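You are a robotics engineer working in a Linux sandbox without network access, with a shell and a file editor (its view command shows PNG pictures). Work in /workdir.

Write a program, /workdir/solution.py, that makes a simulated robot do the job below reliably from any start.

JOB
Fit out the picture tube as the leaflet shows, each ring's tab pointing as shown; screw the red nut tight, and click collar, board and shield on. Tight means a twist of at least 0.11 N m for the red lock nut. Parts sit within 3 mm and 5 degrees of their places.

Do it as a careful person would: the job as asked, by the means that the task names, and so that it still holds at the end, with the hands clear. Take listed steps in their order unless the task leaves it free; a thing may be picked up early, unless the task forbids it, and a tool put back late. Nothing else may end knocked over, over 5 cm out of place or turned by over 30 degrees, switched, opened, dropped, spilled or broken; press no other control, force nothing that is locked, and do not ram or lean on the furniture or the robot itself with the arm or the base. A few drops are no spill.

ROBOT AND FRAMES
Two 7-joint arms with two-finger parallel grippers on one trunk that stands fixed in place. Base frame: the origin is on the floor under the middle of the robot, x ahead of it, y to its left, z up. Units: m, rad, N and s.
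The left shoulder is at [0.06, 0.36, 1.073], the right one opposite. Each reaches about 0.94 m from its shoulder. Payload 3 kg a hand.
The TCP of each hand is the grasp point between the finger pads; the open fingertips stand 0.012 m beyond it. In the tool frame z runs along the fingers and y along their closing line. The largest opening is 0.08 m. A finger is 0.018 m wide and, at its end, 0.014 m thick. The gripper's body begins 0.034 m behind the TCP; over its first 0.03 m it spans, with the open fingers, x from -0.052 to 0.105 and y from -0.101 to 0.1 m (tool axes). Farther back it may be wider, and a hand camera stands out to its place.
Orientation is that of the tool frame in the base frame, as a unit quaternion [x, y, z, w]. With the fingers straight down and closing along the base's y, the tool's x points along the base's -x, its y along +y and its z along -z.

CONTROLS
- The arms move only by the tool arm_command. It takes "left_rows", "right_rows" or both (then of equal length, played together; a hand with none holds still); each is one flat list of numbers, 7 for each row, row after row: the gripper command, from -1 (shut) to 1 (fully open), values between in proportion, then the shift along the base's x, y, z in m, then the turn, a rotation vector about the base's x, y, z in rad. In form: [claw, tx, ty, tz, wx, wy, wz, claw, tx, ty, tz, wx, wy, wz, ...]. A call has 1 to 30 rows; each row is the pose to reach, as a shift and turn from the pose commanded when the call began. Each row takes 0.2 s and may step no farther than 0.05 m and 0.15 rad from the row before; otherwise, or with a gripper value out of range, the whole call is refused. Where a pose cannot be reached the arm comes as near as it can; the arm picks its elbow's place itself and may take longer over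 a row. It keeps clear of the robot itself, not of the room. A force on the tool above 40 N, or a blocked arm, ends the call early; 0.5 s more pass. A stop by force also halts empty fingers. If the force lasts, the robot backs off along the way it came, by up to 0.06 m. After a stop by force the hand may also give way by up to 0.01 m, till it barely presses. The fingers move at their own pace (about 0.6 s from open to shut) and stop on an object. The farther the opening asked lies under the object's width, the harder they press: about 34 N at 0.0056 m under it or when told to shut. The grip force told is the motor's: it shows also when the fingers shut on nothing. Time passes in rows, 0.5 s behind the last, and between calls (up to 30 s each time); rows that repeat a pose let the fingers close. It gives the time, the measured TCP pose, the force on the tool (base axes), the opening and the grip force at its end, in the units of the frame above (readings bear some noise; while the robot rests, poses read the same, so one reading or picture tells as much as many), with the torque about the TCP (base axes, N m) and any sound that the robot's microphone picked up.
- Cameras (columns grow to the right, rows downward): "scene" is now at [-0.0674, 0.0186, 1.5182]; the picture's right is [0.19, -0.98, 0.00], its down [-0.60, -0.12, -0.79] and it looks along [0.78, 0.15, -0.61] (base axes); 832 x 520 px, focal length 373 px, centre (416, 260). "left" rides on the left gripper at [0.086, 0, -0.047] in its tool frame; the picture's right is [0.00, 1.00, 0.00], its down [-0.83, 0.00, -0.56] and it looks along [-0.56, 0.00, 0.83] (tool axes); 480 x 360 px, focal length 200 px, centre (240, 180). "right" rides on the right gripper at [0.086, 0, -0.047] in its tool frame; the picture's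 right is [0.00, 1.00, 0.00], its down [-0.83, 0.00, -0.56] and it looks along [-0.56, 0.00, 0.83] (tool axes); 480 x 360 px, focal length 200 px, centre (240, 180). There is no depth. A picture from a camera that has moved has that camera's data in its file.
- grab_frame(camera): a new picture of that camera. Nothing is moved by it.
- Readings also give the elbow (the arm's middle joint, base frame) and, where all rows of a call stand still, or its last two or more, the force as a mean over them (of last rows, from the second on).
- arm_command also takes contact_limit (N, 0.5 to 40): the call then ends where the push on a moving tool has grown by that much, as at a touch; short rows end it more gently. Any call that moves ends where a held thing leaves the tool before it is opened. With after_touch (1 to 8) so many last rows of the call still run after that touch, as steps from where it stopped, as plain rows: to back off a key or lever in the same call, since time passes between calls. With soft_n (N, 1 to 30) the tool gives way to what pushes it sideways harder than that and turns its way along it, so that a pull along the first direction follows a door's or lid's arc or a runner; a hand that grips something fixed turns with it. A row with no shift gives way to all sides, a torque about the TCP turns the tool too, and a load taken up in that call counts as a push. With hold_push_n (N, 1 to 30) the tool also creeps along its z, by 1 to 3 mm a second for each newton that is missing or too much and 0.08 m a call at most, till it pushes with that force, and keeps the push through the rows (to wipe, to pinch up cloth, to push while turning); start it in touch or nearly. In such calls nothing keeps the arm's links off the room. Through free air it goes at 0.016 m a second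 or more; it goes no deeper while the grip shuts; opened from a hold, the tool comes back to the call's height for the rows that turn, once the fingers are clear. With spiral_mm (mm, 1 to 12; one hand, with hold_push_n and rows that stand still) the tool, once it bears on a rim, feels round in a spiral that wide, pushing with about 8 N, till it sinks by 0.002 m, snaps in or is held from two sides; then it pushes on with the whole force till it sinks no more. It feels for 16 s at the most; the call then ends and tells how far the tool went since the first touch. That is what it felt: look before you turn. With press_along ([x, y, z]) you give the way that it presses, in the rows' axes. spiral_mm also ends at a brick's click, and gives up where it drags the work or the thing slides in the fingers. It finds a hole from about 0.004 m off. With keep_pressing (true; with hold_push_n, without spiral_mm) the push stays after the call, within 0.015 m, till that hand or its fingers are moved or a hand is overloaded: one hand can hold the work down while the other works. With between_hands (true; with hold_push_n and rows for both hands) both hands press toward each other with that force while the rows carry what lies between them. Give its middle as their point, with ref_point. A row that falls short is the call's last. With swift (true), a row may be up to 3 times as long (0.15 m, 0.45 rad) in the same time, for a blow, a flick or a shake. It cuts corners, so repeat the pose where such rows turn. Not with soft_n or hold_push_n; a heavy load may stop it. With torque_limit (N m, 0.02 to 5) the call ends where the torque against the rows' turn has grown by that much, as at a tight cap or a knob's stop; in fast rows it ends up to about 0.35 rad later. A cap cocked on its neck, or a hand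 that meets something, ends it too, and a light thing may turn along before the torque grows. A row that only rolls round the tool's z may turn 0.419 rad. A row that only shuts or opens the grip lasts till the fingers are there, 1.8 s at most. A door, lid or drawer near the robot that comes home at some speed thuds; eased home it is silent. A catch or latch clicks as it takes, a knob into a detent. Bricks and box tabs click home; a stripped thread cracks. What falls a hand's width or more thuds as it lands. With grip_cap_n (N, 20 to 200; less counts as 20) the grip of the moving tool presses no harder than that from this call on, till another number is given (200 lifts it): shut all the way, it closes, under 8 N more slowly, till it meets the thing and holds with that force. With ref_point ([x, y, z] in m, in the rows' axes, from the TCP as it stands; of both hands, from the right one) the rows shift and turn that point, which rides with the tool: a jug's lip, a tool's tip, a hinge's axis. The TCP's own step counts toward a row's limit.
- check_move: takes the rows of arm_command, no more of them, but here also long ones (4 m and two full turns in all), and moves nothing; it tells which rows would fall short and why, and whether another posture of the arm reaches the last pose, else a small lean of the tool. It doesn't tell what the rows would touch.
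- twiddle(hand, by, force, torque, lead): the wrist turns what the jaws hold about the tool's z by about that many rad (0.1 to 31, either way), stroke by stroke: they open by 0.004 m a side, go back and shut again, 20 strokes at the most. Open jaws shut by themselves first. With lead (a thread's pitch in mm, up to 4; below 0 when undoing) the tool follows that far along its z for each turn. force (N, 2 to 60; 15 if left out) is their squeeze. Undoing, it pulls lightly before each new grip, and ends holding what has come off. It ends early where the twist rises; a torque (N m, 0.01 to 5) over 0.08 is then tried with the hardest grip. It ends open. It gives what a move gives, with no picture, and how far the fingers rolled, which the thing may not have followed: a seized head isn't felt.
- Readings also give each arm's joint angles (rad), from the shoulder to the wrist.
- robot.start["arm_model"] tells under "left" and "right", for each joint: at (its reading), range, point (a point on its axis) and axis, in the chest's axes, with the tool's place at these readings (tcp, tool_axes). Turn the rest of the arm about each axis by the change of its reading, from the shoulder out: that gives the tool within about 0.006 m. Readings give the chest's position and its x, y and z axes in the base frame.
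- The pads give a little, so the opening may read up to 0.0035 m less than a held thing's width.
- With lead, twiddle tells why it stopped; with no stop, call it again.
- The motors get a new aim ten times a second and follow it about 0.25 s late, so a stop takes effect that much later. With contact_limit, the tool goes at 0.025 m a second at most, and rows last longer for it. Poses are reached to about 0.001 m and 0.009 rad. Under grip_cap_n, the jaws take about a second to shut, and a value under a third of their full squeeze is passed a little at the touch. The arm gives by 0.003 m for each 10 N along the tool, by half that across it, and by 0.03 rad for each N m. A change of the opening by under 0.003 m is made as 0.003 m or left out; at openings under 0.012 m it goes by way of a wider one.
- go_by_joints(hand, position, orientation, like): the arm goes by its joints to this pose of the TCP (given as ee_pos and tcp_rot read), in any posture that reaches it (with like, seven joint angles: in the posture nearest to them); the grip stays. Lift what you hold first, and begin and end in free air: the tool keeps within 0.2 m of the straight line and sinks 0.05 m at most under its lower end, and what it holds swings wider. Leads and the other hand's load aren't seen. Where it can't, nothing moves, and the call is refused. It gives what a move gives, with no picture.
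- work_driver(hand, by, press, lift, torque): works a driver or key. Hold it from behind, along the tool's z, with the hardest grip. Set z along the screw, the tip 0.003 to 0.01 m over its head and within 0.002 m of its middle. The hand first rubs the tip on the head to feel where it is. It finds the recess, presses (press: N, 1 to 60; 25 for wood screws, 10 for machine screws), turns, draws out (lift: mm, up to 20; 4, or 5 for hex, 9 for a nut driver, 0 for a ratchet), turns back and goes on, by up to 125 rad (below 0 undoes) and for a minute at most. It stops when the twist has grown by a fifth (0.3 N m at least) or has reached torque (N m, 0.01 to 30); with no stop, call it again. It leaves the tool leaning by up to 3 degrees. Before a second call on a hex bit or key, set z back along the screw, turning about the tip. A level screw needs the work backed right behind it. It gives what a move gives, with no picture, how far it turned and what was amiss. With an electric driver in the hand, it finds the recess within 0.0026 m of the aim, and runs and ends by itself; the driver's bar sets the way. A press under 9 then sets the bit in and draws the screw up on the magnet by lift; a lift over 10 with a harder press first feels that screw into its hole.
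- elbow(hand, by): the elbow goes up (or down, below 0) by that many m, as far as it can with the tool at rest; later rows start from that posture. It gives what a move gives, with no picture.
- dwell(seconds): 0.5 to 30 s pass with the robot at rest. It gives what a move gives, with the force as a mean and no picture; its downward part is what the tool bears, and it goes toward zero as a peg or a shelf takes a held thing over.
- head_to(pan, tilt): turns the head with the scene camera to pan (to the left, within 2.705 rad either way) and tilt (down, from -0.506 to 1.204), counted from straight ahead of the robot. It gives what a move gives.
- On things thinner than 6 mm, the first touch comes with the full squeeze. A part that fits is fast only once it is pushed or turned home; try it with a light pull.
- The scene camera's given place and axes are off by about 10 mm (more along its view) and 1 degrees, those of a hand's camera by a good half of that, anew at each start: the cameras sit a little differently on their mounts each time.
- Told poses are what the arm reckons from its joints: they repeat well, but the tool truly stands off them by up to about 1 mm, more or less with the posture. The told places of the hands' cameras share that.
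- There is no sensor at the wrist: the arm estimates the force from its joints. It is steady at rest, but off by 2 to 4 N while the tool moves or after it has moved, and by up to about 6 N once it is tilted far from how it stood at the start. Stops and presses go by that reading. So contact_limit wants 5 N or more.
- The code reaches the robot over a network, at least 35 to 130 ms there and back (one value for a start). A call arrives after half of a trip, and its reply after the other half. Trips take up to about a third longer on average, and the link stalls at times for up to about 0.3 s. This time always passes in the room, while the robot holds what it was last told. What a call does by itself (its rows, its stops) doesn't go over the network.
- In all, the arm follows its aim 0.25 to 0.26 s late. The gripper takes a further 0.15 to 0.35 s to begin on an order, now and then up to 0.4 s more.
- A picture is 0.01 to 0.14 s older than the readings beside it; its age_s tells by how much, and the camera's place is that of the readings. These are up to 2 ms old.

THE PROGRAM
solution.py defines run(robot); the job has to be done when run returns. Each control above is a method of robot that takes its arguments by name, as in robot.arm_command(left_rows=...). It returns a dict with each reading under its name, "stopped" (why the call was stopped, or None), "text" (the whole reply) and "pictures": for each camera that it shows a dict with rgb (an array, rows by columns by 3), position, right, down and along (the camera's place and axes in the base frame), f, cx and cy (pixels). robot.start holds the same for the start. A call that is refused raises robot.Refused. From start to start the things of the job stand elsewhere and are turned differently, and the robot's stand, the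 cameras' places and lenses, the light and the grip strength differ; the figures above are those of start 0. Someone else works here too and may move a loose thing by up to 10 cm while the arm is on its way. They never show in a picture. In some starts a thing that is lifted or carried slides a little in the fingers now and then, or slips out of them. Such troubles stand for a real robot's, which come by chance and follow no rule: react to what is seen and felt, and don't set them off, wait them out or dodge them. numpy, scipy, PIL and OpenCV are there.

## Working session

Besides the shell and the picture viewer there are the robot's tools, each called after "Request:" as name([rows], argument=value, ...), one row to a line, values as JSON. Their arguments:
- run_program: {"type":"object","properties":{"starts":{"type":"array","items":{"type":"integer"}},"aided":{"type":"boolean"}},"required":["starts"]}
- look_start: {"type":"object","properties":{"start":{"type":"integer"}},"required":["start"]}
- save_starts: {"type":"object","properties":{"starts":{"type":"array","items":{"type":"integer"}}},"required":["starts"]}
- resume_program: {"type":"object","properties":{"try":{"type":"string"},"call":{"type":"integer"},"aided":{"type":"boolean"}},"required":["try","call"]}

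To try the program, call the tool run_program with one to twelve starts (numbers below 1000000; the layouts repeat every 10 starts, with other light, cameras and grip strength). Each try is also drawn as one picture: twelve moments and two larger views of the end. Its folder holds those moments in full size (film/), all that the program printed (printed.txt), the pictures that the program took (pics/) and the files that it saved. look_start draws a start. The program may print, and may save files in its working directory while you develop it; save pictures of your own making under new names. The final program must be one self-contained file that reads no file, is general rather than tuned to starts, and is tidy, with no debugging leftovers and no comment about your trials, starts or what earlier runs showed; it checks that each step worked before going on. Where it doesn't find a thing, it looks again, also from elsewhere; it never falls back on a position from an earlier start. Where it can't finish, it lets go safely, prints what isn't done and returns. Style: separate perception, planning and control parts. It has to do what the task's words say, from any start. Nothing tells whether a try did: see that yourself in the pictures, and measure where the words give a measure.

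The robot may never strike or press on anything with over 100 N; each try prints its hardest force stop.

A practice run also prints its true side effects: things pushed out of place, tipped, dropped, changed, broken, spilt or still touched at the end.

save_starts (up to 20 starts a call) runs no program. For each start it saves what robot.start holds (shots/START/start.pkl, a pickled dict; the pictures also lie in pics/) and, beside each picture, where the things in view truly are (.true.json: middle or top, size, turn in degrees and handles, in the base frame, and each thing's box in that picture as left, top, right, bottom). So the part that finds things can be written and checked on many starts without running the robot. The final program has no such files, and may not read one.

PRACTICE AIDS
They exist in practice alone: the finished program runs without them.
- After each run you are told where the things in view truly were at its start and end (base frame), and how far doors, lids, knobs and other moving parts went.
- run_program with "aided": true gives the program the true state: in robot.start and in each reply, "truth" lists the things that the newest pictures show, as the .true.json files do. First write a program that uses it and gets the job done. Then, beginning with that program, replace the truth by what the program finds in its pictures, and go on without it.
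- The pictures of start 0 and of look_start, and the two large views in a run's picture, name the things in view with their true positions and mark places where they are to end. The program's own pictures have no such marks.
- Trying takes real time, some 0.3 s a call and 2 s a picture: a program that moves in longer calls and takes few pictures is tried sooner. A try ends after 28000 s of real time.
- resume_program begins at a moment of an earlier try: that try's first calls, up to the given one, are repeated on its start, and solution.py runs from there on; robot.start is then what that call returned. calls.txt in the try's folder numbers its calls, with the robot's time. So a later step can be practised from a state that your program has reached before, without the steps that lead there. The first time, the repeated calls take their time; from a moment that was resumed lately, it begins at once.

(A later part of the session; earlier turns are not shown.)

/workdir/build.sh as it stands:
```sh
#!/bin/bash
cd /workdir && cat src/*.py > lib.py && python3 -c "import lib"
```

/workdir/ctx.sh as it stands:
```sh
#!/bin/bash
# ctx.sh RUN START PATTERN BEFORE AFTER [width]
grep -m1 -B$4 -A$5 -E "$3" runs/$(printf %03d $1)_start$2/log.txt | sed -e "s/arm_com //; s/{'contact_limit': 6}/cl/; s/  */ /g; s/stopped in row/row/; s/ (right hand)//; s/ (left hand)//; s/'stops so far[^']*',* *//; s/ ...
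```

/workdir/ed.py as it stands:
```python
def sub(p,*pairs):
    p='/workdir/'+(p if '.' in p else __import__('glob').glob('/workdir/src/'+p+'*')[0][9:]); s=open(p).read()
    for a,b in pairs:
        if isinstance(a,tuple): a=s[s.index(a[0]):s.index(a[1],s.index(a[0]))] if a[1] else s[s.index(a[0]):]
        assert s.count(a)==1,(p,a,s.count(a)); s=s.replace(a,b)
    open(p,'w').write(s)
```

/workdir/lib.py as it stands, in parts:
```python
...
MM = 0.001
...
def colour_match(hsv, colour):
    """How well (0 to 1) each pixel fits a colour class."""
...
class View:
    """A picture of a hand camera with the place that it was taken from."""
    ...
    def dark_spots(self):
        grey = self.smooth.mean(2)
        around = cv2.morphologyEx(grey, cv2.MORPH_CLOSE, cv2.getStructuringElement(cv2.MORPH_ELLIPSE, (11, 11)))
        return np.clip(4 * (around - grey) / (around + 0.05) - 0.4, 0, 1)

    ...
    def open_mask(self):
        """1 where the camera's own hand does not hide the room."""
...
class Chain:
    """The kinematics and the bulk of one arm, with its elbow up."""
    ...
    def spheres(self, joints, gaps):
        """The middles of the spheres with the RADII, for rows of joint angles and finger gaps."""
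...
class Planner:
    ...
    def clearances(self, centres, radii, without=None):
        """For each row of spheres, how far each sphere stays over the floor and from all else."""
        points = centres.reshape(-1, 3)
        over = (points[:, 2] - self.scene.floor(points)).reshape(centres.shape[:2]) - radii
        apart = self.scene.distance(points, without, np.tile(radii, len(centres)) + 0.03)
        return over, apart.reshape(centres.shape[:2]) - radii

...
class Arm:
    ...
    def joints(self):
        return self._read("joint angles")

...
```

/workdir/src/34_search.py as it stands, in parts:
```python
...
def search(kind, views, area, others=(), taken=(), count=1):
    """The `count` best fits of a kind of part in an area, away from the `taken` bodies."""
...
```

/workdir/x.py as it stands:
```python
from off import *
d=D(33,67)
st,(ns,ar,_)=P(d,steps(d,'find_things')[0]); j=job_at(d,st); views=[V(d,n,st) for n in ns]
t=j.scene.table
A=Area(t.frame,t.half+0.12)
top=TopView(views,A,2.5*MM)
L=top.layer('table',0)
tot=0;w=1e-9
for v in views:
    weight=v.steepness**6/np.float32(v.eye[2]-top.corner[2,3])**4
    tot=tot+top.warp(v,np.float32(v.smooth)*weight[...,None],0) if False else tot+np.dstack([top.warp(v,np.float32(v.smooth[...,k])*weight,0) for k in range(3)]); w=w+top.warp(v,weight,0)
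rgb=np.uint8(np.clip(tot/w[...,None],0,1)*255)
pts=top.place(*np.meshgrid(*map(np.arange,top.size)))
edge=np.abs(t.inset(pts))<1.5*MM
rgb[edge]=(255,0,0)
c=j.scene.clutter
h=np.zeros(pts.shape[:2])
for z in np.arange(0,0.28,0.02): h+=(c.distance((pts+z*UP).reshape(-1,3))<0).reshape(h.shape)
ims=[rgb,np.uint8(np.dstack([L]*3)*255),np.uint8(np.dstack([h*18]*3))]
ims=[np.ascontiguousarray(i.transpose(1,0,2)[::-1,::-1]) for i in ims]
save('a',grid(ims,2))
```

```bash
cd /workdir; ls -la runs/034_start70 | head -20; cat runs/034_start70/printed.txt; tail -5 runs/034_start70/calls.txt | cut -c1-200; tail -25 runs/034_start70/log.txt | cut -c1-220; echo; ls -d runs/*start55*; tail -5 runs/*start55/log.txt | cut -c1-200; cat runs/*start55/printed.txt; ls runs/034_start73; free -m; dmesg 2>/dev/null | tail
```

```text
total 21312
drwxr-xr-x   4 agent agent    4096 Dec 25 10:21 .
drwxr-xr-x 124 agent agent    4096 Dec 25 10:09 ..
-rw-r--r--   1 agent agent    2294 Jan  1  1970 calls.txt
-rw-r--r--   1 agent agent    3352 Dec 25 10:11 confirm021.pkl
-rw-r--r--   1 agent agent    3353 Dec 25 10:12 confirm025.pkl
-rw-r--r--   1 agent agent    3353 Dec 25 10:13 confirm033.pkl
drwxr-xr-x   2 agent agent    4096 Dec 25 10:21 film
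-rw-r--r--   1 agent agent 1449871 Jan  1  1970 film.png
-rw-r--r--   1 agent agent     919 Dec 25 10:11 find_things016.pkl
-rw-r--r--   1 agent agent    3499 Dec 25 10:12 fitted_pose028.pkl
-rw-r--r--   1 agent agent    3502 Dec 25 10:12 fitted_pose029.pkl
-rw-r--r--   1 agent agent    3504 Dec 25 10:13 fitted_pose030.pkl
-rw-r--r--   1 agent agent    3498 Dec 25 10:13 fitted_pose031.pkl
-rw-r--r--   1 agent agent    3495 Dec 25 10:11 held_pose022.pkl
-rw-r--r--   1 agent agent    3495 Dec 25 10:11 held_pose023.pkl
-rw-r--r--   1 agent agent    3496 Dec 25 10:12 held_pose026.pkl
-rw-r--r--   1 agent agent    3496 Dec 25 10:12 held_pose027.pkl
-rw-r--r--   1 agent agent    4036 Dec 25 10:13 log.txt
drwxr-xr-x   2 agent agent    4096 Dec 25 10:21 pics
152 attempt: the coil is not in its place
100 190.4 s arm_command
101 193.8 s arm_command
102 193.9 s grab_frame
103 195.6 s arm_command
104 195.7 s grab_frame
 115 c70   LINE_UP
 124 c72    held_pose v27 coil [696.3, 167.2, 1106.8] y-166 t15 d[ 1.6  1.4  7.  -3.9  1.6  0.1] | 0.85/0.80 0.91/0.86
 124 c72    track_tube v27 [694.8, 164.3, 860.0] y-166 t0 | 0.58/0.84
 128 c75   PUT_ON
 134 c76      l arm_com {'contact_limit': 6} [752.8, 234.4, 1047.3] F [2.2, 0.1, -1.8] gap 0.009 J3 -0.112 []
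 141 c77      l arm_com {'contact_limit': 6} [752.7, 233.4, 957.7] F [-0.2, -0.4, -1.7] gap 0.009 J3 -0.096 []
 143 c78      l arm_com {'contact_limit': 6} [752.4, 233.7, 943.1] F [0.1, -1.2, -1.2] gap 0.009 J3 -0.094 []
 146 c81   fitted_pose v28 coil [696.3, 164.9, 881.5] y-166 t0 off[ 1.5  0.6 -0.5 -0.2 -0.4 -0.6] | 0.93/0.88 0.93/0.87 0.86/0.83 0.76/0.57
 146 c81   track_tube v28 [693.9, 164.2, 860.0] y-165 t0 | 0.41/0.38
 148 c83   fitted_pose v29 coil [696.2, 164.8, 881.9] y-166 t0 off[ 2.3  0.6 -0.2 -0.5 -0.2 -0.8] | 0.86/0.87 0.86/0.86 0.86/0.81 0.67/0.64
 148 c83   track_tube v29 [693.9, 164.0, 860.0] y-165 t0 | 0.42/0.64
 152 c85   fitted_pose v30 coil [696.3, 164.7, 882.2] y-166 t1 off[ 2.4  0.8  0.2 -0.8 -0.1 -0.9] | 0.79/0.76 0.76/0.75 0.67/0.63 0.62/0.54
 152 c85   track_tube v30 [694.1, 163.9, 860.0] y-165 t0 | 0.39/0.68
 152 c85   FAILED the coil is not in its place
 152 c85  RECOVER
 156 c86     l arm_com {'contact_limit': 15} [609.6, 118.5, 1104.4] F [0.6, -0.1, 1.5] gap 0.021 J3 -0.044 []
 156 c86  ATTEMPT coil
 156 c86   CENTRE coil
 165 c89    DRAG coil left shift [-2.2 -0.8 -0. ] turn 0
 170 c92       l arm_com {'contact_limit': 6} [769.9, 228.1, 901.6] F [2.8, 1.0, -1.3] gap 0.0 J3 0.058 ['stopped in row 10 (left hand): TOUCH']
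 173 c93       l arm_com {'hold_push_n': 8} [769.5, 228.0, 901.5] F [8.5, 2.7, 7.8] gap 0.0 J3 0.059 []
 176 c96   fitted_pose v31 coil [694.2, 164.4, 881.6] y-166 t0 off[ 0.1  0.5 -0.4 -0.1  0.2 -0.7] | 0.83/0.86 0.82/0.83 0.76/0.72 0.50/0.54
 176 c96   track_tube v31 [693.3, 163.5, 860.0] y-166 t0 | 0.42/0.33
 176 c96  APPROACH board
 196 c104  confirm v33 board [963.5, 205.9, 858.9] y-52 t0 | 0.63/0.82 0.66/0.82 0.57/0.80 0.57/0.81

runs/030_start55
   0 c0   SURVEY
  12 c9      l arm_com {} [705.6, 197.8, 1232.0] F [-0.8, 0.1, 0.5] gap 0.0801 J3 0.079 ['left hand out of reach, approached as far as the arm can: row 4 (row 4: the arm is stretched; short by 0.007 m
  12 c9    FAILED the left arm did not get through (it fell short)
12 survey: the left arm did not get through (it fell short)
Stopped: the left arm did not get through (it fell short). Not fitted: coil, yoke, purple ring, spacer, green ring, spacer, yellow ring, spacer, nut, collar, board, shield.
Traceback (most recent call last):
  File "solution.py", line 2638, in run
    print('cpu %.0f views %d elbow %.3f x%d loose %s' % (_time.process_time() - t0, _D.n, _D.elb, getattr(_D, 'elbows', 0), [p.kind.name for p in _D.job.scene.loose]))
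                                                                                                                                                  ^^^^^^^^^^^^^^^^^^
AttributeError: 'NoneType' object has no attribute 'loose'
confirm026.pkl
confirm035.pkl
confirm039.pkl
confirm041.pkl
confirm045.pkl
confirm047.pkl
confirm049.pkl
confirm054.pkl
confirm065.pkl
confirm070.pkl
confirm075.pkl
confirm080.pkl
confirm085.pkl
find_things016.pkl
find_things021.pkl
find_things037.pkl
fitted_pose029.pkl
fitted_pose030.pkl
fitted_pose031.pkl
fitted_pose032.pkl
fitted_pose033.pkl
fitted_pose052.pkl
fitted_pose057.pkl
fitted_pose058.pkl
fitted_pose059.pkl
fitted_pose060.pkl
fitted_pose061.pkl
fitted_pose062.pkl
fitted_pose063.pkl
fitted_pose068.pkl
fitted_pose073.pkl
fitted_pose078.pkl
fitted_pose083.pkl
fitted_pose088.pkl
held_pose027.pkl
held_pose028.pkl
held_pose042.pkl
held_pose043.pkl
held_pose050.pkl
held_pose051.pkl
held_pose055.pkl
held_pose056.pkl
held_pose066.pkl
held_pose067.pkl
held_pose071.pkl
held_pose072.pkl
held_pose076.pkl
held_pose077.pkl
held_pose081.pkl
held_pose082.pkl
held_pose086.pkl
held_pose087.pkl
log.txt
pics
printed.txt
room.pkl
solution.py
start.pkl
track_tube019.pkl
track_tube024.pkl
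track_tube028.pkl
track_tube029.pkl
track_tube030.pkl
track_tube031.pkl
track_tube032.pkl
track_tube033.pkl
track_tube051.pkl
track_tube052.pkl
track_tube056.pkl
track_tube057.pkl
track_tube058.pkl
track_tube059.pkl
track_tube060.pkl
track_tube061.pkl
track_tube062.pkl
track_tube063.pkl
track_tube067.pkl
track_tube068.pkl
track_tube072.pkl
track_tube073.pkl
track_tube077.pkl
track_tube078.pkl
track_tube082.pkl
track_tube083.pkl
track_tube087.pkl
track_tube088.pkl
v001.pkl
v002.pkl
v003.pkl
v004.pkl
v005.pkl
v006.pkl
v007.pkl
v008.pkl
v009.pkl
v010.pkl
v011.pkl
v012.pkl
v013.pkl
v014.pkl
v015.pkl
v016.pkl
v017.pkl
v018.pkl
v019.pkl
v020.pkl
v021.pkl
v022.pkl
v023.pkl
v024.pkl
v025.pkl
v026.pkl
v027.pkl
v028.pkl
v029.pkl
v030.pkl
v031.pkl
v032.pkl
v033.pkl
v034.pkl
v035.pkl
v036.pkl
v037.pkl
v038.pkl
v039.pkl
v040.pkl
v041.pkl
v042.pkl
v043.pkl
v044.pkl
v045.pkl
v046.pkl
v047.pkl
v048.pkl
v049.pkl
v050.pkl
v051.pkl
v052.pkl
v053.pkl
v054.pkl
v055.pkl
v056.pkl
v057.pkl
v058.pkl
v059.pkl
v060.pkl
v061.pkl
v062.pkl
v063.pkl
v064.pkl
v065.pkl
v066.pkl
v067.pkl
v068.pkl
v069.pkl
v070.pkl
v071.pkl
v072.pkl
v073.pkl
v074.pkl
v075.pkl
v076.pkl
v077.pkl
v078.pkl
v079.pkl
v080.pkl
v081.pkl
v082.pkl
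v083.pkl
v084.pkl
v085.pkl
v086.pkl
v087.pkl
v088.pkl
v089.pkl
               total        used        free      shared  buff/cache   available
Mem:            3984         390        3157          13         681        3594
Swap:              0           0           0
```

```bash
cd /workdir; for r in 025 030 033 034; do for d in runs/${r}_start*; do echo -n "$d "; ls $d | wc -l | tr '\n' ' '; stat -c '%y' $d/start.pkl $d/log.txt 2>/dev/null | cut -c12-19 | tr '\n' ' '; tail -1 $d/log.txt 2>/dev/null | cut -c1-60; done; done
```

```text
runs/025_start40 141 03:36:16 04:07:41  497 c258   l go_by_j {} [399.4, 360.0, 1189.5] F [-0.6, -0.
runs/025_start41 134 03:35:55 03:45:29  404 c236  LINE_UP
runs/025_start42 186 03:36:18 04:18:12  781 c389   l go_by_j {} [399.7, 360.2, 1189.9] F [-1.5, -0.
runs/025_start43 237 03:36:17 04:35:07 1185 c623   l go_by_j {} [399.9, 359.8, 1189.9] F [0.5, -0.3
runs/025_start44 214 03:36:38 04:22:29  977 c453   l go_by_j {} [399.7, 360.1, 1189.8] F [-1.1, 0.6
runs/025_start45 172 03:35:55 04:16:43  720 c348   l go_by_j {} [399.9, 359.8, 1190.1] F [0.0, -1.8
runs/025_start46 222 03:35:53 04:21:19  899 c457   l go_by_j {} [399.9, 359.9, 1189.7] F [0.4, -1.1
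runs/025_start47 66 03:36:38 03:42:12  226 c112 APPROACH board
runs/025_start48 188 03:35:55 04:19:27  806 c375   l go_by_j {} [399.3, 360.3, 1190.5] F [1.3, 1.5,
runs/025_start49 176 03:36:19 04:17:18  740 c370   l go_by_j {} [400.0, 359.8, 1190.0] F [0.2, 0.1,
runs/030_start50 228 05:58:20 06:35:25  940 c473     l arm_com {'hold_push_n': 29} [702.1, 166.4, 1
runs/030_start51 169 05:59:07 06:29:37  711 c347     l arm_com {'hold_push_n': 29} [732.8, 194.4, 1
runs/030_start52 128 05:58:20 06:09:17  431 c250     l arm_com {'contact_limit': 6} [730.4, 152.4, 
runs/030_start53 218 05:58:42 06:36:23 1006 c486     l arm_com {'hold_push_n': 30} [711.6, 44.7, 11
runs/030_start54 200 05:58:46 06:33:41  911 c435     l arm_com {'hold_push_n': 29} [665.0, 164.7, 1
runs/030_start55 14 05:58:18 05:58:33   12 c9    FAILED the left arm did not get through (it fell 
runs/030_start56 212 05:58:43 06:32:57  884 c435     l arm_com {'hold_push_n': 29} [657.3, 150.1, 1
runs/030_start57 170 05:58:21 06:30:38  761 c370     r arm_com {'hold_push_n': 30} [620.1, -302.3, 
runs/030_start58 109 05:59:07 06:09:05  417 c227     r arm_com {'contact_limit': 6} [751.8, -165.0,
runs/030_start59 138 05:58:44 06:09:03  441 c258  APPROACH nut
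runs/033_start60 49 09:25:17 09:30:33  180 c95   FIND board
runs/033_start61 46 09:25:43 09:30:35  135 c67   APPROACH yoke
runs/033_start62 233 09:25:42 10:01:50 1086 c501     l arm_com {'hold_push_n': 29} [735.5, 155.1, 1
runs/033_start63 207 09:25:18 09:58:43  920 c432     r arm_com {'hold_push_n': 29} [711.3, 43.0, 10
runs/033_start64 43 09:26:02 09:30:39  138 c78      l arm_com {'contact_limit': 6} [768.0, 374.5, 
runs/033_start65 43 09:26:02 09:30:42  144 c76   LINE_UP
runs/033_start66 195 09:25:42 09:58:46  859 c397     r arm_com {'hold_push_n': 29} [657.0, 147.3, 1
runs/033_start67 202 09:25:18 09:57:24  862 c400    r arm_com {'contact_limit': 15} [705.6, -452.2,
runs/033_start68 51 09:25:17 09:30:39  167 c92   TAKE yoke left yaw 210 lean 0 cost 1.3 goal [0.67
runs/033_start69 50 09:25:42 09:30:36  146 c80   SET_DOWN
runs/034_start70 60 10:08:45 10:13:47  196 c104  confirm v33 board [963.5, 205.9, 858.9] y-52 t0 |
runs/034_start71 171 10:08:18 10:56:41  931 c362     l arm_com {'hold_push_n': 30} [736.2, 194.1, 1
runs/034_start72 188 10:08:19 10:55:36 1006 c410     l arm_com {'hold_push_n': 30} [734.6, 154.2, 1
runs/034_start73 175 10:09:05 10:42:50  771 c336  APPROACH nut
runs/034_start74 88 10:09:05 10:27:39  411 c178     l arm_com {'contact_limit': 6} [670.7, 166.6, 
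runs/034_start75 172 10:08:45 10:57:06  984 c366     r arm_com {'hold_push_n': 29} [691.8, 138.6, 1
runs/034_start76 171 10:08:44 10:55:27  987 c367    r arm_com {} [659.4, 148.2, 1095.6] F [6.3, 4.3
runs/034_start77 136 10:08:19 10:43:27  705 c273     r twiddle {'by': 14, 'force': 15, 'torque': 0.
runs/034_start78 234 10:08:45 11:05:50 1281 c516     l arm_com {'hold_push_n': 29} [666.4, 147.4, 1
runs/034_start79 247 10:08:20 11:02:43 1291 c532     l arm_com {'hold_push_n': 29} [728.1, 166.0, 1
```

```bash
cd /workdir && cat > /tmp/e1.py <<'E'
from ed import sub
sub('30',('''        self.maps = {}

    def finger_tint''','''
    def finger_tint'''),
('''        self.hsv, self.maps = hsv, {}
        self.open = self.open_mask()
''','''        self.hsv, self.open = hsv, self.open_mask()
'''),
('''(0, 0), 0.6)

    def colour(self, name):
        if name not in self.maps:
            self.maps[name] = self.dark_spots() if name == "hole" else colour_match(self.hsv, name)
        return self.maps[name]
''','''(0, 0), 0.6)
        View.colour.cache_clear()

    @functools.lru_cache(56)
    def colour(self, name):
        return self.dark_spots() if name == "hole" else colour_match(self.hsv, name)
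'''))
sub('40',('''        self.loose.remove(part)
''','''        self.loose.remove(part)
        part.views = []
'''))
sub('54',('''                chosen, joints = chosen[best], joints[best]
                over, apart = self.clearances(arm.chain.spheres(joints, gaps[chosen]), Chain.RADII, without)
                crowding = 3 * np.maximum(1 - apart / wanted, 0).max(1) ** 2
                clear = (apart.min(1) > 0.7 * MM) & ((over - 3 * MM * (Chain.RADII > 0)).min(1) > -0.3 * MM)
                costs[chosen] += np.where(clear, crowding, np.inf)
        return costs
''','''                for some in np.array_split(best, len(best) // 400 + 1):
                    costs[chosen[some]] += self._crowding(arm.chain.spheres(joints[some], gaps[chosen[some]]), without)
        return costs

    def _crowding(self, centres, without):
        """The cost of each row of an arm's spheres for being near things; infinite where they touch."""
        over, apart = self.clearances(centres, Chain.RADII, without)
        wanted = np.where(Chain.RADII > 0.02, 20 * MM, 7 * MM)
        clear = (apart.min(1) > 0.7 * MM) & ((over - 3 * MM * (Chain.RADII > 0)).min(1) > -0.3 * MM)
        return np.where(clear, 3 * np.maximum(1 - apart / wanted, 0).max(1) ** 2, np.inf)
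'''),
('''        wanted = np.where(Chain.RADII > 0.02, 20 * MM, 7 * MM)
        for lift in lifts:''','''        for lift in lifts:'''))
E
python3 - < /tmp/e1.py && ./build.sh && grep -n "\.maps\|lru_cache" lib.py dbg.py off.py; time OMP_NUM_THREADS=1 python3 x.py; grep -n "force\b.*40\|exceed\|stopped" runs/034_start71/log.txt | grep -v TOUCH | cut -c1-250
```

```text
lib.py:325:@functools.lru_cache(maxsize=None)
lib.py:503:    @functools.lru_cache(56)
lib.py:1541:@functools.lru_cache(maxsize=None)
import rss 84 peak 84
views rss 98 peak 98
added rss 194 peak 224
solve rss 211 peak 220
table rss 212 peak 239
things rss 253 peak 253
leaflet rss 253 peak 253
clutter rss 259 peak 265
fitting rss 257 peak 258
shifting rss 258 peak 258
<lib.Drag object at 0x7fe258b5f8d0>
dragging rss 248 peak 268
142: 696 c259     l twiddle {'by': 14, 'force': 15, 'torque': 0.22, 'lead': 1.0} [728.7, 195.2, 1044.4] F [-0.8, 1.9, -1.5] gap 0.06 J3 0.08 ['fingers rolled: 4.992', 'strokes: 4', 'stopped: the twist at the wrist rose to the torque asked for']
156: 766 c282     l arm_com {'hold_push_n': 29} [726.9, 196.4, 1051.5] F [-5.2, 0.4, 1.8] gap 0.0304 J3 0.185 ['heard: snap', 'stopped in row 10 (left hand): the force on the tool passed its limit at 40 N (the readings are from after the stop); the c
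169: 827 c307     l arm_com {'hold_push_n': 15, 'spiral_mm': 4} [728.9, 194.5, 1082.6] F [0.9, 2.4, -0.5] gap 0.0548 J3 0.532 ['the left tool went since the first touch: [-0.0005, -0.0002, 0.0]', 'stopped in row 10 (left hand): it sank and bears agai
191: 921 c357     l arm_com {'hold_push_n': 29} [736.8, 194.3, 1093.7] F [-3.3, 2.5, 2.5] gap 0.0376 J3 -0.089 ['stopped in row 8 (left hand): the force on the tool passed its limit at 40 N (the readings are from after the stop)']
real	0m19.573s
user	0m19.833s
sys	0m0.584s
```

```bash
cd /workdir && ./ctx.sh 034 78 'FAILED the spacer' 22 22 200; echo; ./ctx.sh 034 79 'FAILED the shield' 22 24 200
```

```text
grep: runs/028_start78/log.txt: No such file or directory
grep: runs/028_start79/log.txt: No such file or directory
```

```bash
cd /workdir && cat ctx.sh; ./ctx.sh 34 78 'FAILED the spacer' 22 22 200; echo; ./ctx.sh 34 79 'FAILED the shield' 22 24 200; echo; sed -n '150,158p;185,200p' runs/034_start71/log.txt | cut -c1-200
```

```text
#!/bin/bash
# ctx.sh RUN START PATTERN BEFORE AFTER [width]
grep -m1 -B$4 -A$5 -E "$3" runs/$(printf %03d $1)_start$2/log.txt | sed -e "s/arm_com //; s/{'contact_limit': 6}/cl/; s/  */ /g; s/stopped in row/row/; s/ (right hand)//; s/ (left hand)//; s/'stops so far[^']*',* *//; s/the \(left\|right\) tool went since the first touch/went/; s/hold_push_n/push/" | cut -c1-${6:-210}
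 837 c329 fitted_pose v86 yellow ring [674.0, 146.4, 1024.1] y85 t0 off[-0.5 -0.3 2.5 -0. -0.1 0.9] | 0.88/0.78 0.89/0.86 0.86/0.82 0.74/0.68 0.75/0.64 0.88/0.85
 837 c329 track_tube v86 [674.0, 146.8, 860.8] y-6 t0 | 0.61/0.78
 852 c335 fitted_pose v87 yellow ring [673.2, 146.1, 1021.1] y85 t0 off[-0.7 -0.6 -0.5 0.1 -0.4 1.2] | 0.87/0.86 0.85/0.84 0.83/0.85 0.38/0.50 0.50/0.59 0.85/0.87
 852 c335 track_tube v87 [673.7, 146.6, 860.8] y-6 t0 | 0.63/0.70
 852 c335 ATTEMPT spacer
 852 c335 APPROACH spacer
 863 c340 confirm v89 spacer [756.4, -33.5, 875.8] y-3 t0 | 0.70/0.93 0.66/0.93 0.65/0.94 0.63/0.94
 863 c340 TAKE spacer right yaw 75 lean -18 cost 0.9 goal [0.673, 0.147, 1.026]
 869 c343 r cl [755.5, -36.5, 886.7] F [-1.0, 0.6, 0.6] gap 0.0535 J3 -0.075 []
 874 c347 held_pose v90 spacer [756.6, -34.4, 922.7] y-2 t0 dNONE | 0.14/0.75 0.15/0.66
 874 c347 LINE_UP
 877 c349 held_pose v91 spacer [673.8, 147.6, 1085.0] y-6 t8 d[-0.7 0.1 2.1 -0.3 7.7 0.1] | 0.38/0.57 0.54/0.62
 877 c349 track_tube v91 [672.9, 145.8, 860.8] y-6 t0 | 0.67/0.74
 880 c350 PUT_ON
 884 c351 r cl [670.3, 141.3, 1047.2] F [-0.6, 3.4, 3.1] gap 0.0377 J3 -0.068 ['row 17: TOUCH']
 885 c352 r cl [670.3, 141.2, 1047.1] F [-1.1, 4.0, 5.8] gap 0.0377 J3 -0.07 []
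 889 c355 fitted_pose v92 spacer [672.4, 145.5, 1035.4] y-6 t19 off[-0.4 -0.3 9.6 18.5 -2.8 0. ] | 0.59/0.54 0.53/0.62 0.53/0.54 0.49/0.61 0.83/0.72
 889 c355 track_tube v92 [672.9, 145.6, 860.8] y-6 t0 | 0.64/0.74
 893 c357 fitted_pose v93 spacer [672.7, 146.4, 1034.3] y-6 t20 off[ 0. 0.9 8.5 18.5 -8.4 0. ] | 0.60/0.52 0.64/0.59 0.55/0.60 0.60/0.60 0.78/0.81
 893 c357 track_tube v93 [672.7, 145.8, 860.8] y-6 t0 | 0.68/0.71
 897 c359 fitted_pose v94 spacer [672.7, 146.2, 1035.0] y-6 t14 off[ 0.2 0.5 9.2 12.4 -5.3 0. ] | 0.60/0.55 0.62/0.62 0.60/0.61 0.62/0.62 0.79/0.73
 897 c359 track_tube v94 [673.0, 145.7, 860.8] y-6 t0 | 0.65/0.70
 897 c359 FAILED the spacer is not in its place
 897 c359 RECOVER
 902 c360 r {'contact_limit': 15} [669.8, 123.7, 1138.3] F [-1.2, 0.7, -0.3] gap 0.0498 J3 -0.037 []
 902 c360 ATTEMPT spacer
 902 c360 APPROACH spacer
 908 c364 confirm v96 spacer [672.7, 146.2, 1035.1] y-6 t14 | 0.52/0.61 0.76/0.75 0.61/0.61 0.79/0.72
 908 c364 TAKE spacer right yaw 75 lean -18 cost 0.9 goal [0.673, 0.146, 1.026]
 917 c369 r cl [669.9, 141.2, 1045.1] F [-0.2, 0.6, 1.5] gap 0.0527 J3 0.037 []
 922 c373 held_pose v97 spacer [672.9, 145.5, 1081.3] y-6 t14 dNONE | 0.14/0.39 0.33/0.45
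 922 c373 LINE_UP
 924 c375 held_pose v98 spacer [673.9, 147.0, 1083.9] y-6 t0 d[-1.4 -0. 3.2 -0.1 -0.1 0. ] | 0.36/0.63 0.50/0.68
 924 c375 track_tube v98 [673.0, 145.7, 860.8] y-6 t0 | 0.66/0.76
 929 c378 PUT_ON
 933 c379 r cl [670.8, 142.4, 1048.2] F [-1.3, 3.1, 6.8] gap 0.0377 J3 -0.031 []
 937 c382 fitted_pose v99 spacer [672.9, 145.9, 1026.0] y-6 t0 off[ 0.1 0.2 0.2 -0.2 0.1 -0. ] | 0.52/0.94 0.50/0.94 0.53/0.94 0.52/0.93 0.53/0.50
 937 c382 track_tube v99 [673.0, 145.6, 860.8] y-6 t0 | 0.66/0.74
 937 c382 ATTEMPT nut
 937 c382 APPROACH nut
 945 c387 confirm v101 nut [753.2, -233.9, 876.5] y-5 t0 | 0.81/0.92 0.80/0.93 0.73/0.92 0.73/0.92
 945 c387 TAKE nut right yaw 45 lean -10 cost 0.6 goal [0.673, 0.145, 1.03]
 951 c390 r cl [752.1, -234.7, 887.7] F [-3.3, 0.2, 1.0] gap 0.0537 J3 0.133 []
 956 c394 held_pose v102 nut [753.1, -233.9, 923.9] y-5 t1 d[ 0.2 -0. -0.2 0.2 -0.5 -0. ] | 0.86/0.94 0.82/0.93
 956 c394 LINE_UP

1174 c470 held_pose v118 board [721.9, 163.2, 1085.9] y178 t0 d[-0.5 0.1 0.2 -0.4 -0.2 -0.3] | 0.52/0.74 0.54/0.73
1174 c470 track_tube v118 [721.9, 165.6, 860.1] y178 t0 | 0.70/0.68
1176 c471 PUT_ON
1179 c472 l cl [722.7, 165.9, 1082.7] F [1.4, 1.6, 1.3] gap 0.0646 J3 0.438 ['row 7: TOUCH']
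1182 c473 l {'push': 29} [722.7, 166.0, 1081.2] F [-1.4, 2.8, 28.1] gap 0.0646 J3 0.438 ['heard: snap']
1186 c476 ATTEMPT shield
1186 c476 APPROACH shield
1194 c481 confirm v120 shield [579.4, 53.4, 859.5] y-118 t0 | 0.69/0.84 0.70/0.88 0.60/0.85 0.60/0.90
1194 c481 TAKE shield left yaw 0 lean 0 cost 1.1 goal [0.728, 0.165, 1.08]
1201 c484 l cl [579.7, 53.7, 875.5] F [1.1, 0.3, -0.3] gap 0.0518 J3 0.148 []
1206 c488 held_pose v121 shield [579.1, 52.8, 906.8] y-118 t1 d[ 0.3 0. 0.2 0.1 0.5 -0.3] | 0.58/0.98 0.58/0.98
1206 c488 LINE_UP
1214 c490 held_pose v122 shield [727.8, 164.5, 1099.9] y178 t1 d[ 0.1 0.1 -0.1 0.1 -0.5 0.1] | 0.49/0.94 0.49/0.94
1214 c490 track_tube v122 [721.6, 165.7, 860.1] y178 t0 | 0.53/0.67
1217 c491 PUT_ON
1219 c492 l cl [727.9, 164.8, 1099.7] F [0.6, 0.7, 1.0] gap 0.0374 J3 0.209 ['row 7: TOUCH']
1220 c493 l cl [727.8, 164.8, 1099.7] F [1.0, 0.5, 1.1] gap 0.0374 J3 0.209 ['row 3: TOUCH']
1223 c494 l {'push': 29} [727.9, 164.8, 1099.2] F [-4.1, 2.7, 28.6] gap 0.0374 J3 0.213 []
1224 c495 PRESS_HOME
1233 c501 l cl [728.9, 164.3, 1109.7] F [-0.5, 0.5, 0.7] gap 0.0 J3 0.216 ['row 6: TOUCH']
1234 c502 l cl [729.0, 164.2, 1109.7] F [1.4, 1.1, 0.5] gap 0.0 J3 0.218 ['row 3: TOUCH']
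1237 c503 l {'push': 30} [728.8, 164.1, 1109.3] F [-2.5, 3.0, 29.0] gap 0.0 J3 0.22 []
1240 c505 FAILED the shield does not click
1240 c505 RECOVER
1243 c506 l {'contact_limit': 15} [728.7, 164.2, 1190.5] F [-0.2, -0.8, 0.2] gap 0.0 J3 0.229 []
1243 c506 ATTEMPT shield
1243 c506 FIND shield
1243 c507 fitted_pose v123 shield [725.6, 163.4, 1086.5] y178 t10 off[-2.4 -1.8 6.7 7.4 -6. 0.2] | 0.76/0.66 0.83/0.91 0.90/0.91 0.87/0.92
1243 c507 track_tube v123 [721.4, 166.1, 860.1] y178 t0 | 0.52/0.72
1249 c510 fitted_pose v124 shield [723.6, 163.1, 1083.7] y179 t7 off[-4.3 -2.5 3.9 5.2 -5. 1.3] | 0.69/0.58 0.73/0.78 0.78/0.51 0.71/0.79
1249 c510 track_tube v124 [721.8, 165.9, 860.1] y178 t0 | 0.59/0.69
1255 c512 fitted_pose v125 shield [724.0, 163.2, 1083.9] y179 t9 off[-4.2 -2.2 4.2 6.3 -6.3 1.2] | 0.68/0.50 0.80/0.71 0.81/0.71 0.72/0.70
1255 c512 track_tube v125 [721.8, 166.0, 860.1] y178 t0 | 0.62/0.69
1255 c512 APPROACH shield
1266 c517 confirm v127 shield [724.3, 163.0, 1083.7] y179 t9 | 0.24/0.50 0.36/0.88 0.25/0.60 0.37/0.85
1266 c517 TAKE shield left yaw 0 lean 0 cost 1.1 goal [0.728, 0.165, 1.08]
1273 c520 l cl [722.1, 161.2, 1101.4] F [0.3, 0.3, -0.9] gap 0.0518 J3 0.232 []
1278 c524 held_pose v128 shield [724.5, 162.9, 1129.9] y179 t9 d[ 0.7 -0. 0.3 0.1 0.7 -0.3] | 0.58/0.91 0.58/0.92
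1278 c524 LINE_UP
1280 c526 held_pose v129 shield [727.2, 165.0, 1099.9] y178 t0 d[ 0.1 0. -0.1 -0.1 0.1 -0.1] | 0.50/0.96 0.50/0.95
1280 c526 track_tube v129 [721.3, 165.9, 860.1] y178 t0 | 0.54/0.65
1285 c529 PUT_ON
1287 c530 l cl [726.9, 165.4, 1102.5] F [-0.1, 0.8, 0.8] gap 0.0371 J3 0.258 ['row 7: TOUCH']
1288 c531 l cl [726.7, 165.3, 1102.5] F [-1.1, 1.4, 1.3] gap 0.0371 J3 0.26 ['row 3: TOUCH']
1291 c532 l {'push': 29} [728.1, 166.0, 1094.3] F [0.3, -0.1, 25.6] gap 0.0374 J3 0.26 ['heard: snap']

 750 c275   held_pose v71 collar [692.1, -182.1, 923.0] y0 t0 d[ 0.4 -0.   0.1 -0.2  0.4  0. ] | 0.50/0.80 0.50/0.80
 750 c275  LINE_UP
 755 c277   held_pose v72 collar [729.3, 194.9, 1086.6] y-3 t0 d[-0.2  0.1  0.2 -0.2  0.   0. ] | 0.50/0.95 0.50/0.94
 755 c277   track_tube v72 [728.3, 195.1, 860.0] y177 t0 | 0.66/0.62
 759 c280  PUT_ON
 764 c281     l arm_com {'contact_limit': 6} [726.6, 197.3, 1058.0] F [0.3, 1.0, -0.2] gap 0.0302 J3 0.187 ['stopped in row 16 (left hand): TOUCH']
 766 c282     l arm_com {'hold_push_n': 29} [726.9, 196.4, 1051.5] F [-5.2, 0.4, 1.8] gap 0.0304 J3 0.185 ['heard: snap', 'stopped in row 10 (left hand): the force on the tool passed its limit at 40 N
 770 c284 ATTEMPT board
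 770 c284  APPROACH board
 906 c350  LINE_UP
 911 c352   held_pose v84 shield [736.2, 193.9, 1099.8] y-3 t1 d[ 0.3 -0.1 -0.  -0.   0.5  0. ] | 0.68/0.97 0.67/0.98
 911 c352   track_tube v84 [728.9, 194.6, 860.0] y177 t0 | 0.52/0.60
 914 c354  PUT_ON
 917 c355     l arm_com {'contact_limit': 6} [736.5, 193.9, 1099.5] F [0.5, 2.6, 0.2] gap 0.0372 J3 -0.096 ['stopped in row 7 (left hand): TOUCH']
 919 c356     l arm_com {'contact_limit': 6} [736.5, 194.0, 1099.7] F [-0.8, 2.6, 0.5] gap 0.0372 J3 -0.094 ['stopped in row 3 (left hand): TOUCH']
 921 c357     l arm_com {'hold_push_n': 29} [736.8, 194.3, 1093.7] F [-3.3, 2.5, 2.5] gap 0.0376 J3 -0.089 ['stopped in row 8 (left hand): the force on the tool passed its limit at 40 N (the readings 
 921 c357  PRESS_HOME
 928 c361     l arm_com {'contact_limit': 6} [736.0, 194.4, 1106.7] F [-0.1, 1.9, 0.0] gap 0.0 J3 -0.084 ['stopped in row 6 (left hand): TOUCH']
 931 c362     l arm_com {'hold_push_n': 30} [736.2, 194.1, 1105.2] F [-2.4, 3.6, 29.5] gap 0.0 J3 -0.079 ['heard: snap']
```

```bash
cd /workdir && cat src/60_control.py
```

```text
# ======================================================================================
# Control
# ======================================================================================

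class Link:
    """The line to the robot; it keeps the latest readings, and whether a part has clicked or come tight (`fast`)."""

    def __init__(self, robot):
        self.robot, self.readings, self.fast = robot, robot.start, False

    def call(self, control, **arguments):
        try:
            reply = getattr(self.robot, control)(**arguments)
        except self.robot.Refused as refusal:
            raise Failed(f"{control} was refused: {refusal}") from refusal
        if "left_ee_pos" in reply:
            self.readings = reply
        self.fast |= "heard: snap" in reply["text"] or "rose to the torque" in reply["text"]
        return reply


class Arm:
    """One arm with its hand and camera.

    `aim` is the pose that it was last told, `opening` the finger gap that it was last told,
    `load` the part that it holds, `grip` that part's pose in the tool frame, and `taken_at`
    the tool pose at which it took it.
    """

    GIVE = 0.62 * MM  # how far the aim lies beyond the tool for each newton of a push

    def __init__(self, link, hand):
        self.link, self.hand = link, hand
        start = link.readings
        chest = pose(start["chest position"], Rotation.from_matrix(np.transpose(start["chest axes"])).as_rotvec())
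        self.chain = Chain(start["arm_model"][hand], chest)
        self.aim, self.opening = self.tool, self.gap
        self.mount = inverse(self.tool) @ camera_pose(start["pictures"][hand])
        self.load, self.grip, self.taken_at, self.parked = None, None, None, False

    def _read(self, name):
        return np.array(self.link.readings[f"{self.hand}_{name}"], float)

    @property
    def tool(self):
        return pose(self._read("ee_pos"), Rotation.from_quat(self._read("tcp_rot")).as_rotvec())

    @property
    def height(self):
        return self.tool[2, 3]

    @property
    def joints(self):
        return self._read("joint angles")

    @property
    def gap(self):
        return float(self._read("finger_gap"))

    @property
    def force(self):
        return self._read("contact_force")

    def view(self, picture=None):
        if picture is None:
            picture = self.link.call("grab_frame", camera=self.hand)["pictures"][self.hand]
        return View(picture, self.hand, camera_pose(picture) @ inverse(self.mount), self.gap)

    def _send(self, steps, **options):
        """Plays rows, given as steps from the aim, and keeps the aim true to the arm."""
        claw = float(np.clip(self.opening / 0.04 - 1, -1, 1))
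        rows = [float(number) for step in steps for number in (claw, *step)]
        reply = self.link.call("arm_command", **{f"{self.hand}_rows": rows}, **options)
        self.aim, self.parked = nudged(self.aim, steps[-1]), False
        off = step_between(self.aim, self.tool)
        if reply["stopped"] or norm(off[:3]) > 2 * MM:
            self.aim = nudged(self.aim, np.r_[off[:3], off[3:] * (1 if norm(off[3:]) > 0.02 else 0.2)])
        else:
            self.aim = nudged(self.aim, 0.15 * off)
        if self.load is not None and self.opening == 0 and ("thing left" in reply["text"] or self.gap < 3 * MM):
            self.load.frame, self.load.lost = self.tool @ self.grip, True
            name, self.load = self.load.kind.name, None
            raise Failed(f"the {name} slipped out of the fingers")
        return reply

    def follow(self, tools, **options):
        """Goes through tool poses; returns the reason if it was stopped on the way."""
        tools = list(tools)
        while tools:
            steps, last = [], self.aim
            while tools and len(steps) < 30 and (not steps or norm(steps[-1][3:]) < 2.6):
                step = step_between(last, tools[0])
                excess = max(norm(step[:3]) / 0.048, norm(step[3:]) / 0.146)
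                last = nudged(last, step / np.ceil(excess)) if excess > 1 else tools.pop(0)
                steps.append(step_between(self.aim, last))
            reply = self._send(steps, **options)
            off = step_between(last, self.tool)
            if reply["stopped"] or norm(off[:3]) > 0.012 or norm(off[3:]) > 0.08:
                return reply["stopped"] or "it fell short"
        return None

    def travel(self, tools):
        """Goes through tool poses in free air and comes to rest."""
        trouble = self.follow([*tools, tools[-1]])
        if trouble:
            raise Failed(f"the {self.hand} arm did not get through ({trouble})")

    def take_posture(self, joints):
        """Brings the arm into another posture with the tool where it is."""
        reply = self.link.call("go_by_joints", hand=self.hand, position=self.aim[:3, 3].tolist(),
                               orientation=Rotation.from_matrix(self.aim[:3, :3]).as_quat().tolist(),
                               like=joints.tolist())
        if reply["stopped"]:
            self.aim = self.tool

    def move(self, tool, step=0.04):
        self.travel(line(self.aim, tool, step))

    def settle(self, tool):
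        """Goes to a pose close by, as exactly as it can."""
        self.move(tool)
        for _ in range(2):
            off = step_between(self.tool, tool)
            if norm(off[:2]) < 0.3 * MM and norm(off[3:]) < 0.5 * DEG:
                break
            self._send([0.7 * off] * 2)

    def sink(self, level, beyond=0.0):
        """Lowers the tool gently to a level or `beyond` it; returns whether a touch stopped it.

        After a touch well over that level it goes on for as long as it gets deeper.
        """
        for _ in range(4):
            before = self.height
            goal = raised(self.aim, min(level - beyond - self.aim[2, 3], 0))
            if self.follow(line(self.aim, goal, 3 * MM), contact_limit=6) is None:
                return False
            if self.height < level + 2.5 * MM or self.height > before - 2 * MM:
                break
        return True

    def set_fingers(self, opening):
        self.opening = opening
        self._send([np.zeros(6)] * 2)
        if opening > 0:
            self.load = None

    def press(self, force, tools=None, **options):
        """Pushes straight down for two seconds or while going through poses, then eases off."""
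        steps = [step_between(self.aim, tool) for tool in tools] if tools else [np.zeros(6)] * 10
        if not self._send(steps, hold_push_n=force, press_along=[0, 0, -1], **options)["stopped"]:
            self._send([np.r_[UP * self.GIVE * self.force[2] * share, 0, 0, 0] for share in (0.5, 0.9, 0.9)])

    def twist(self, angle, torque):
        """Screws on what lies between the jaws; returns whether the torque was met."""
        reply = self.link.call("twiddle", hand=self.hand, by=angle, force=15, torque=torque, lead=1.0)
        self.aim, self.opening = self.tool, self.gap
        return "rose to the torque" in reply["text"]
```

```bash
cd /workdir && cat > x.py <<'E'
import glob,re
for kind in ('shield',):
  for f in sorted(glob.glob('runs/0[23][0-9]_start*/log.txt')):
    L=open(f).read().split('\n'); on=False; out=[]
    for l in L:
        if 'ATTEMPT' in l: on=kind in l
        if not on: continue
        if 'PUT_ON' in l: out.append('|'); act=True
        if 'PRESS_HOME' in l: out.append('HOME')
        if 'TAKE' in l or 'APPROACH' in l: act=False
        m=re.search(r"arm_com (\{.*?\}) \[([\d.-]+), ([\d.-]+), ([\d.-]+)\]",l)
        if m and out and act:
            k='sp' if 'spiral' in m[1] else 'P' if 'hold' in m[1] else 't'
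            out.append('%s%.1f%s%s'%(k,float(m[4])-1090,'*' if 'snap' in l and 'heard' in l else '','!' if 'limit at 40' in l else ''))
    if out: print(f[5:-8],' '.join(out))
E
python3 x.py; grep -n "LATEST_TOUCH\|^CLICKING\|^THIN\|^DOWN" src/*.py | head
```

```text
021_start8 | t12.8 t12.8 P7.6*
022_start23 | t11.5 t11.4 P4.1*
022_start25 | t7.2 P5.6*
022_start27 | t10.9 t10.9 P8.8 P9.7*
022_start29 | t7.4 P5.9*
023_start30 | t11.4 P8.8 P7.5 P7.1 | t8.2 P5.5 P4.0* t4.3
023_start31 | t9.4 t7.5 P5.7*
023_start32 | t18.3 P11.3 P7.9! t7.7 t8.8 t11.0 P5.0! t4.9 t5.5 t5.9 t51.1 t41.4 t37.0 t37.3 t37.2 | t17.6 P5.6 t5.7 t5.3 t6.2 t6.2 P4.6 t5.3 t5.5 t5.8 t5.6 P4.6 t5.0 t5.1 t5.3 t5.4 t50.1 t42.4 t37.7 t37.6 | t18.1 P4.7 t5.3 t5.8 t5.5 t5.9 P4.8 t5.3 t5.6 t5.5 t6.1 P4.8 t5.2 t5.5 t5.6 t7.2 t50.2 t90.8 t-184.8 t-193.4 t-193.3 t-193.3 t-193.3 t-148.4
023_start33 | t10.1 t10.1 P2.7*
023_start34 | t10.2 t10.2 P3.8*
023_start36 | t8.9 t8.9 P6.5 t6.1 t5.2 t6.3 t6.2 P4.9* t5.0 t3.7 t49.6 t98.8
023_start37 | t10.8 t10.8 P6.1*
023_start38 | t11.0 P9.6* t9.7 t9.7 t54.7 t100.5
025_start42 | t7.0 P5.4*
025_start43 | t9.8 t7.4 P4.2*
025_start44 | t6.9 P5.5* t5.5 t5.4 t49.9 t95.2 t99.9
025_start45 | t6.9 P5.6*
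025_start46 | t9.5 t9.0 P5.2*
025_start48 | t6.6 P4.5*
025_start49 | t9.1 t9.1 P1.5 P1.5 P1.6*
026_start43 | t7.5 P3.8*
027_start44 | t9.8 t9.8 P9.1 t9.3 HOME t9.3 t28.1 t27.8 t27.7 t27.7 t17.4 P15.6* t16.2 t61.0 t80.2 t99.9 t99.3
028_start44 | t9.0 t9.0 P4.2 HOME t16.5 P15.1*
029_start42 | t9.5 t6.9 HOME t17.0 P15.4*
030_start50 | t9.5 t9.6 P2.0*
030_start51 | t7.7 P5.6*
030_start53 | t10.7 t10.7 P2.7! HOME t16.9 P15.2*
030_start54 | t10.6 t10.6 P4.6*
030_start56 | t10.2 t10.2 P4.6*
030_start57 | t10.5 t10.5 P7.6 HOME t17.0 P15.5*
033_start62 | t9.6 t9.6 P2.4*
033_start63 | t6.3 P4.9*
033_start66 | t12.0 t12.0 P6.8*
034_start71 | t9.5 t9.7 P3.7! HOME t16.7 P15.2*
034_start72 | t10.0 t10.0 P9.6 HOME t16.9 P15.3*
034_start75 | t6.2 P4.9*
034_start76 | t9.7 t9.7 P4.1* t5.6
034_start78 | t10.8 t10.8 P4.1*
034_start79 | t9.7 t9.7 P9.2 HOME t19.7 t19.7 P19.3 t100.5 | t12.5 t12.5 P4.3*
src/20_parts.py:75:THIN = (*RINGS, SPACER)
src/20_parts.py:76:CLICKING = (COLLAR, BOARD, SHIELD)
src/20_parts.py:83:LATEST_TOUCH = {YOKE: 30 * MM, COLLAR: 5 * MM}  # how far over its seat a well-aimed part may first bear
src/20_parts.py:84:DOWN = 5.5 * MM  # a ring that is nearer to its seat cannot be gripped apart from those below
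src/70_job.py:320:            return kind is not COIL and arm.height > level + LATEST_TOUCH.get(kind, 5 * MM)
```

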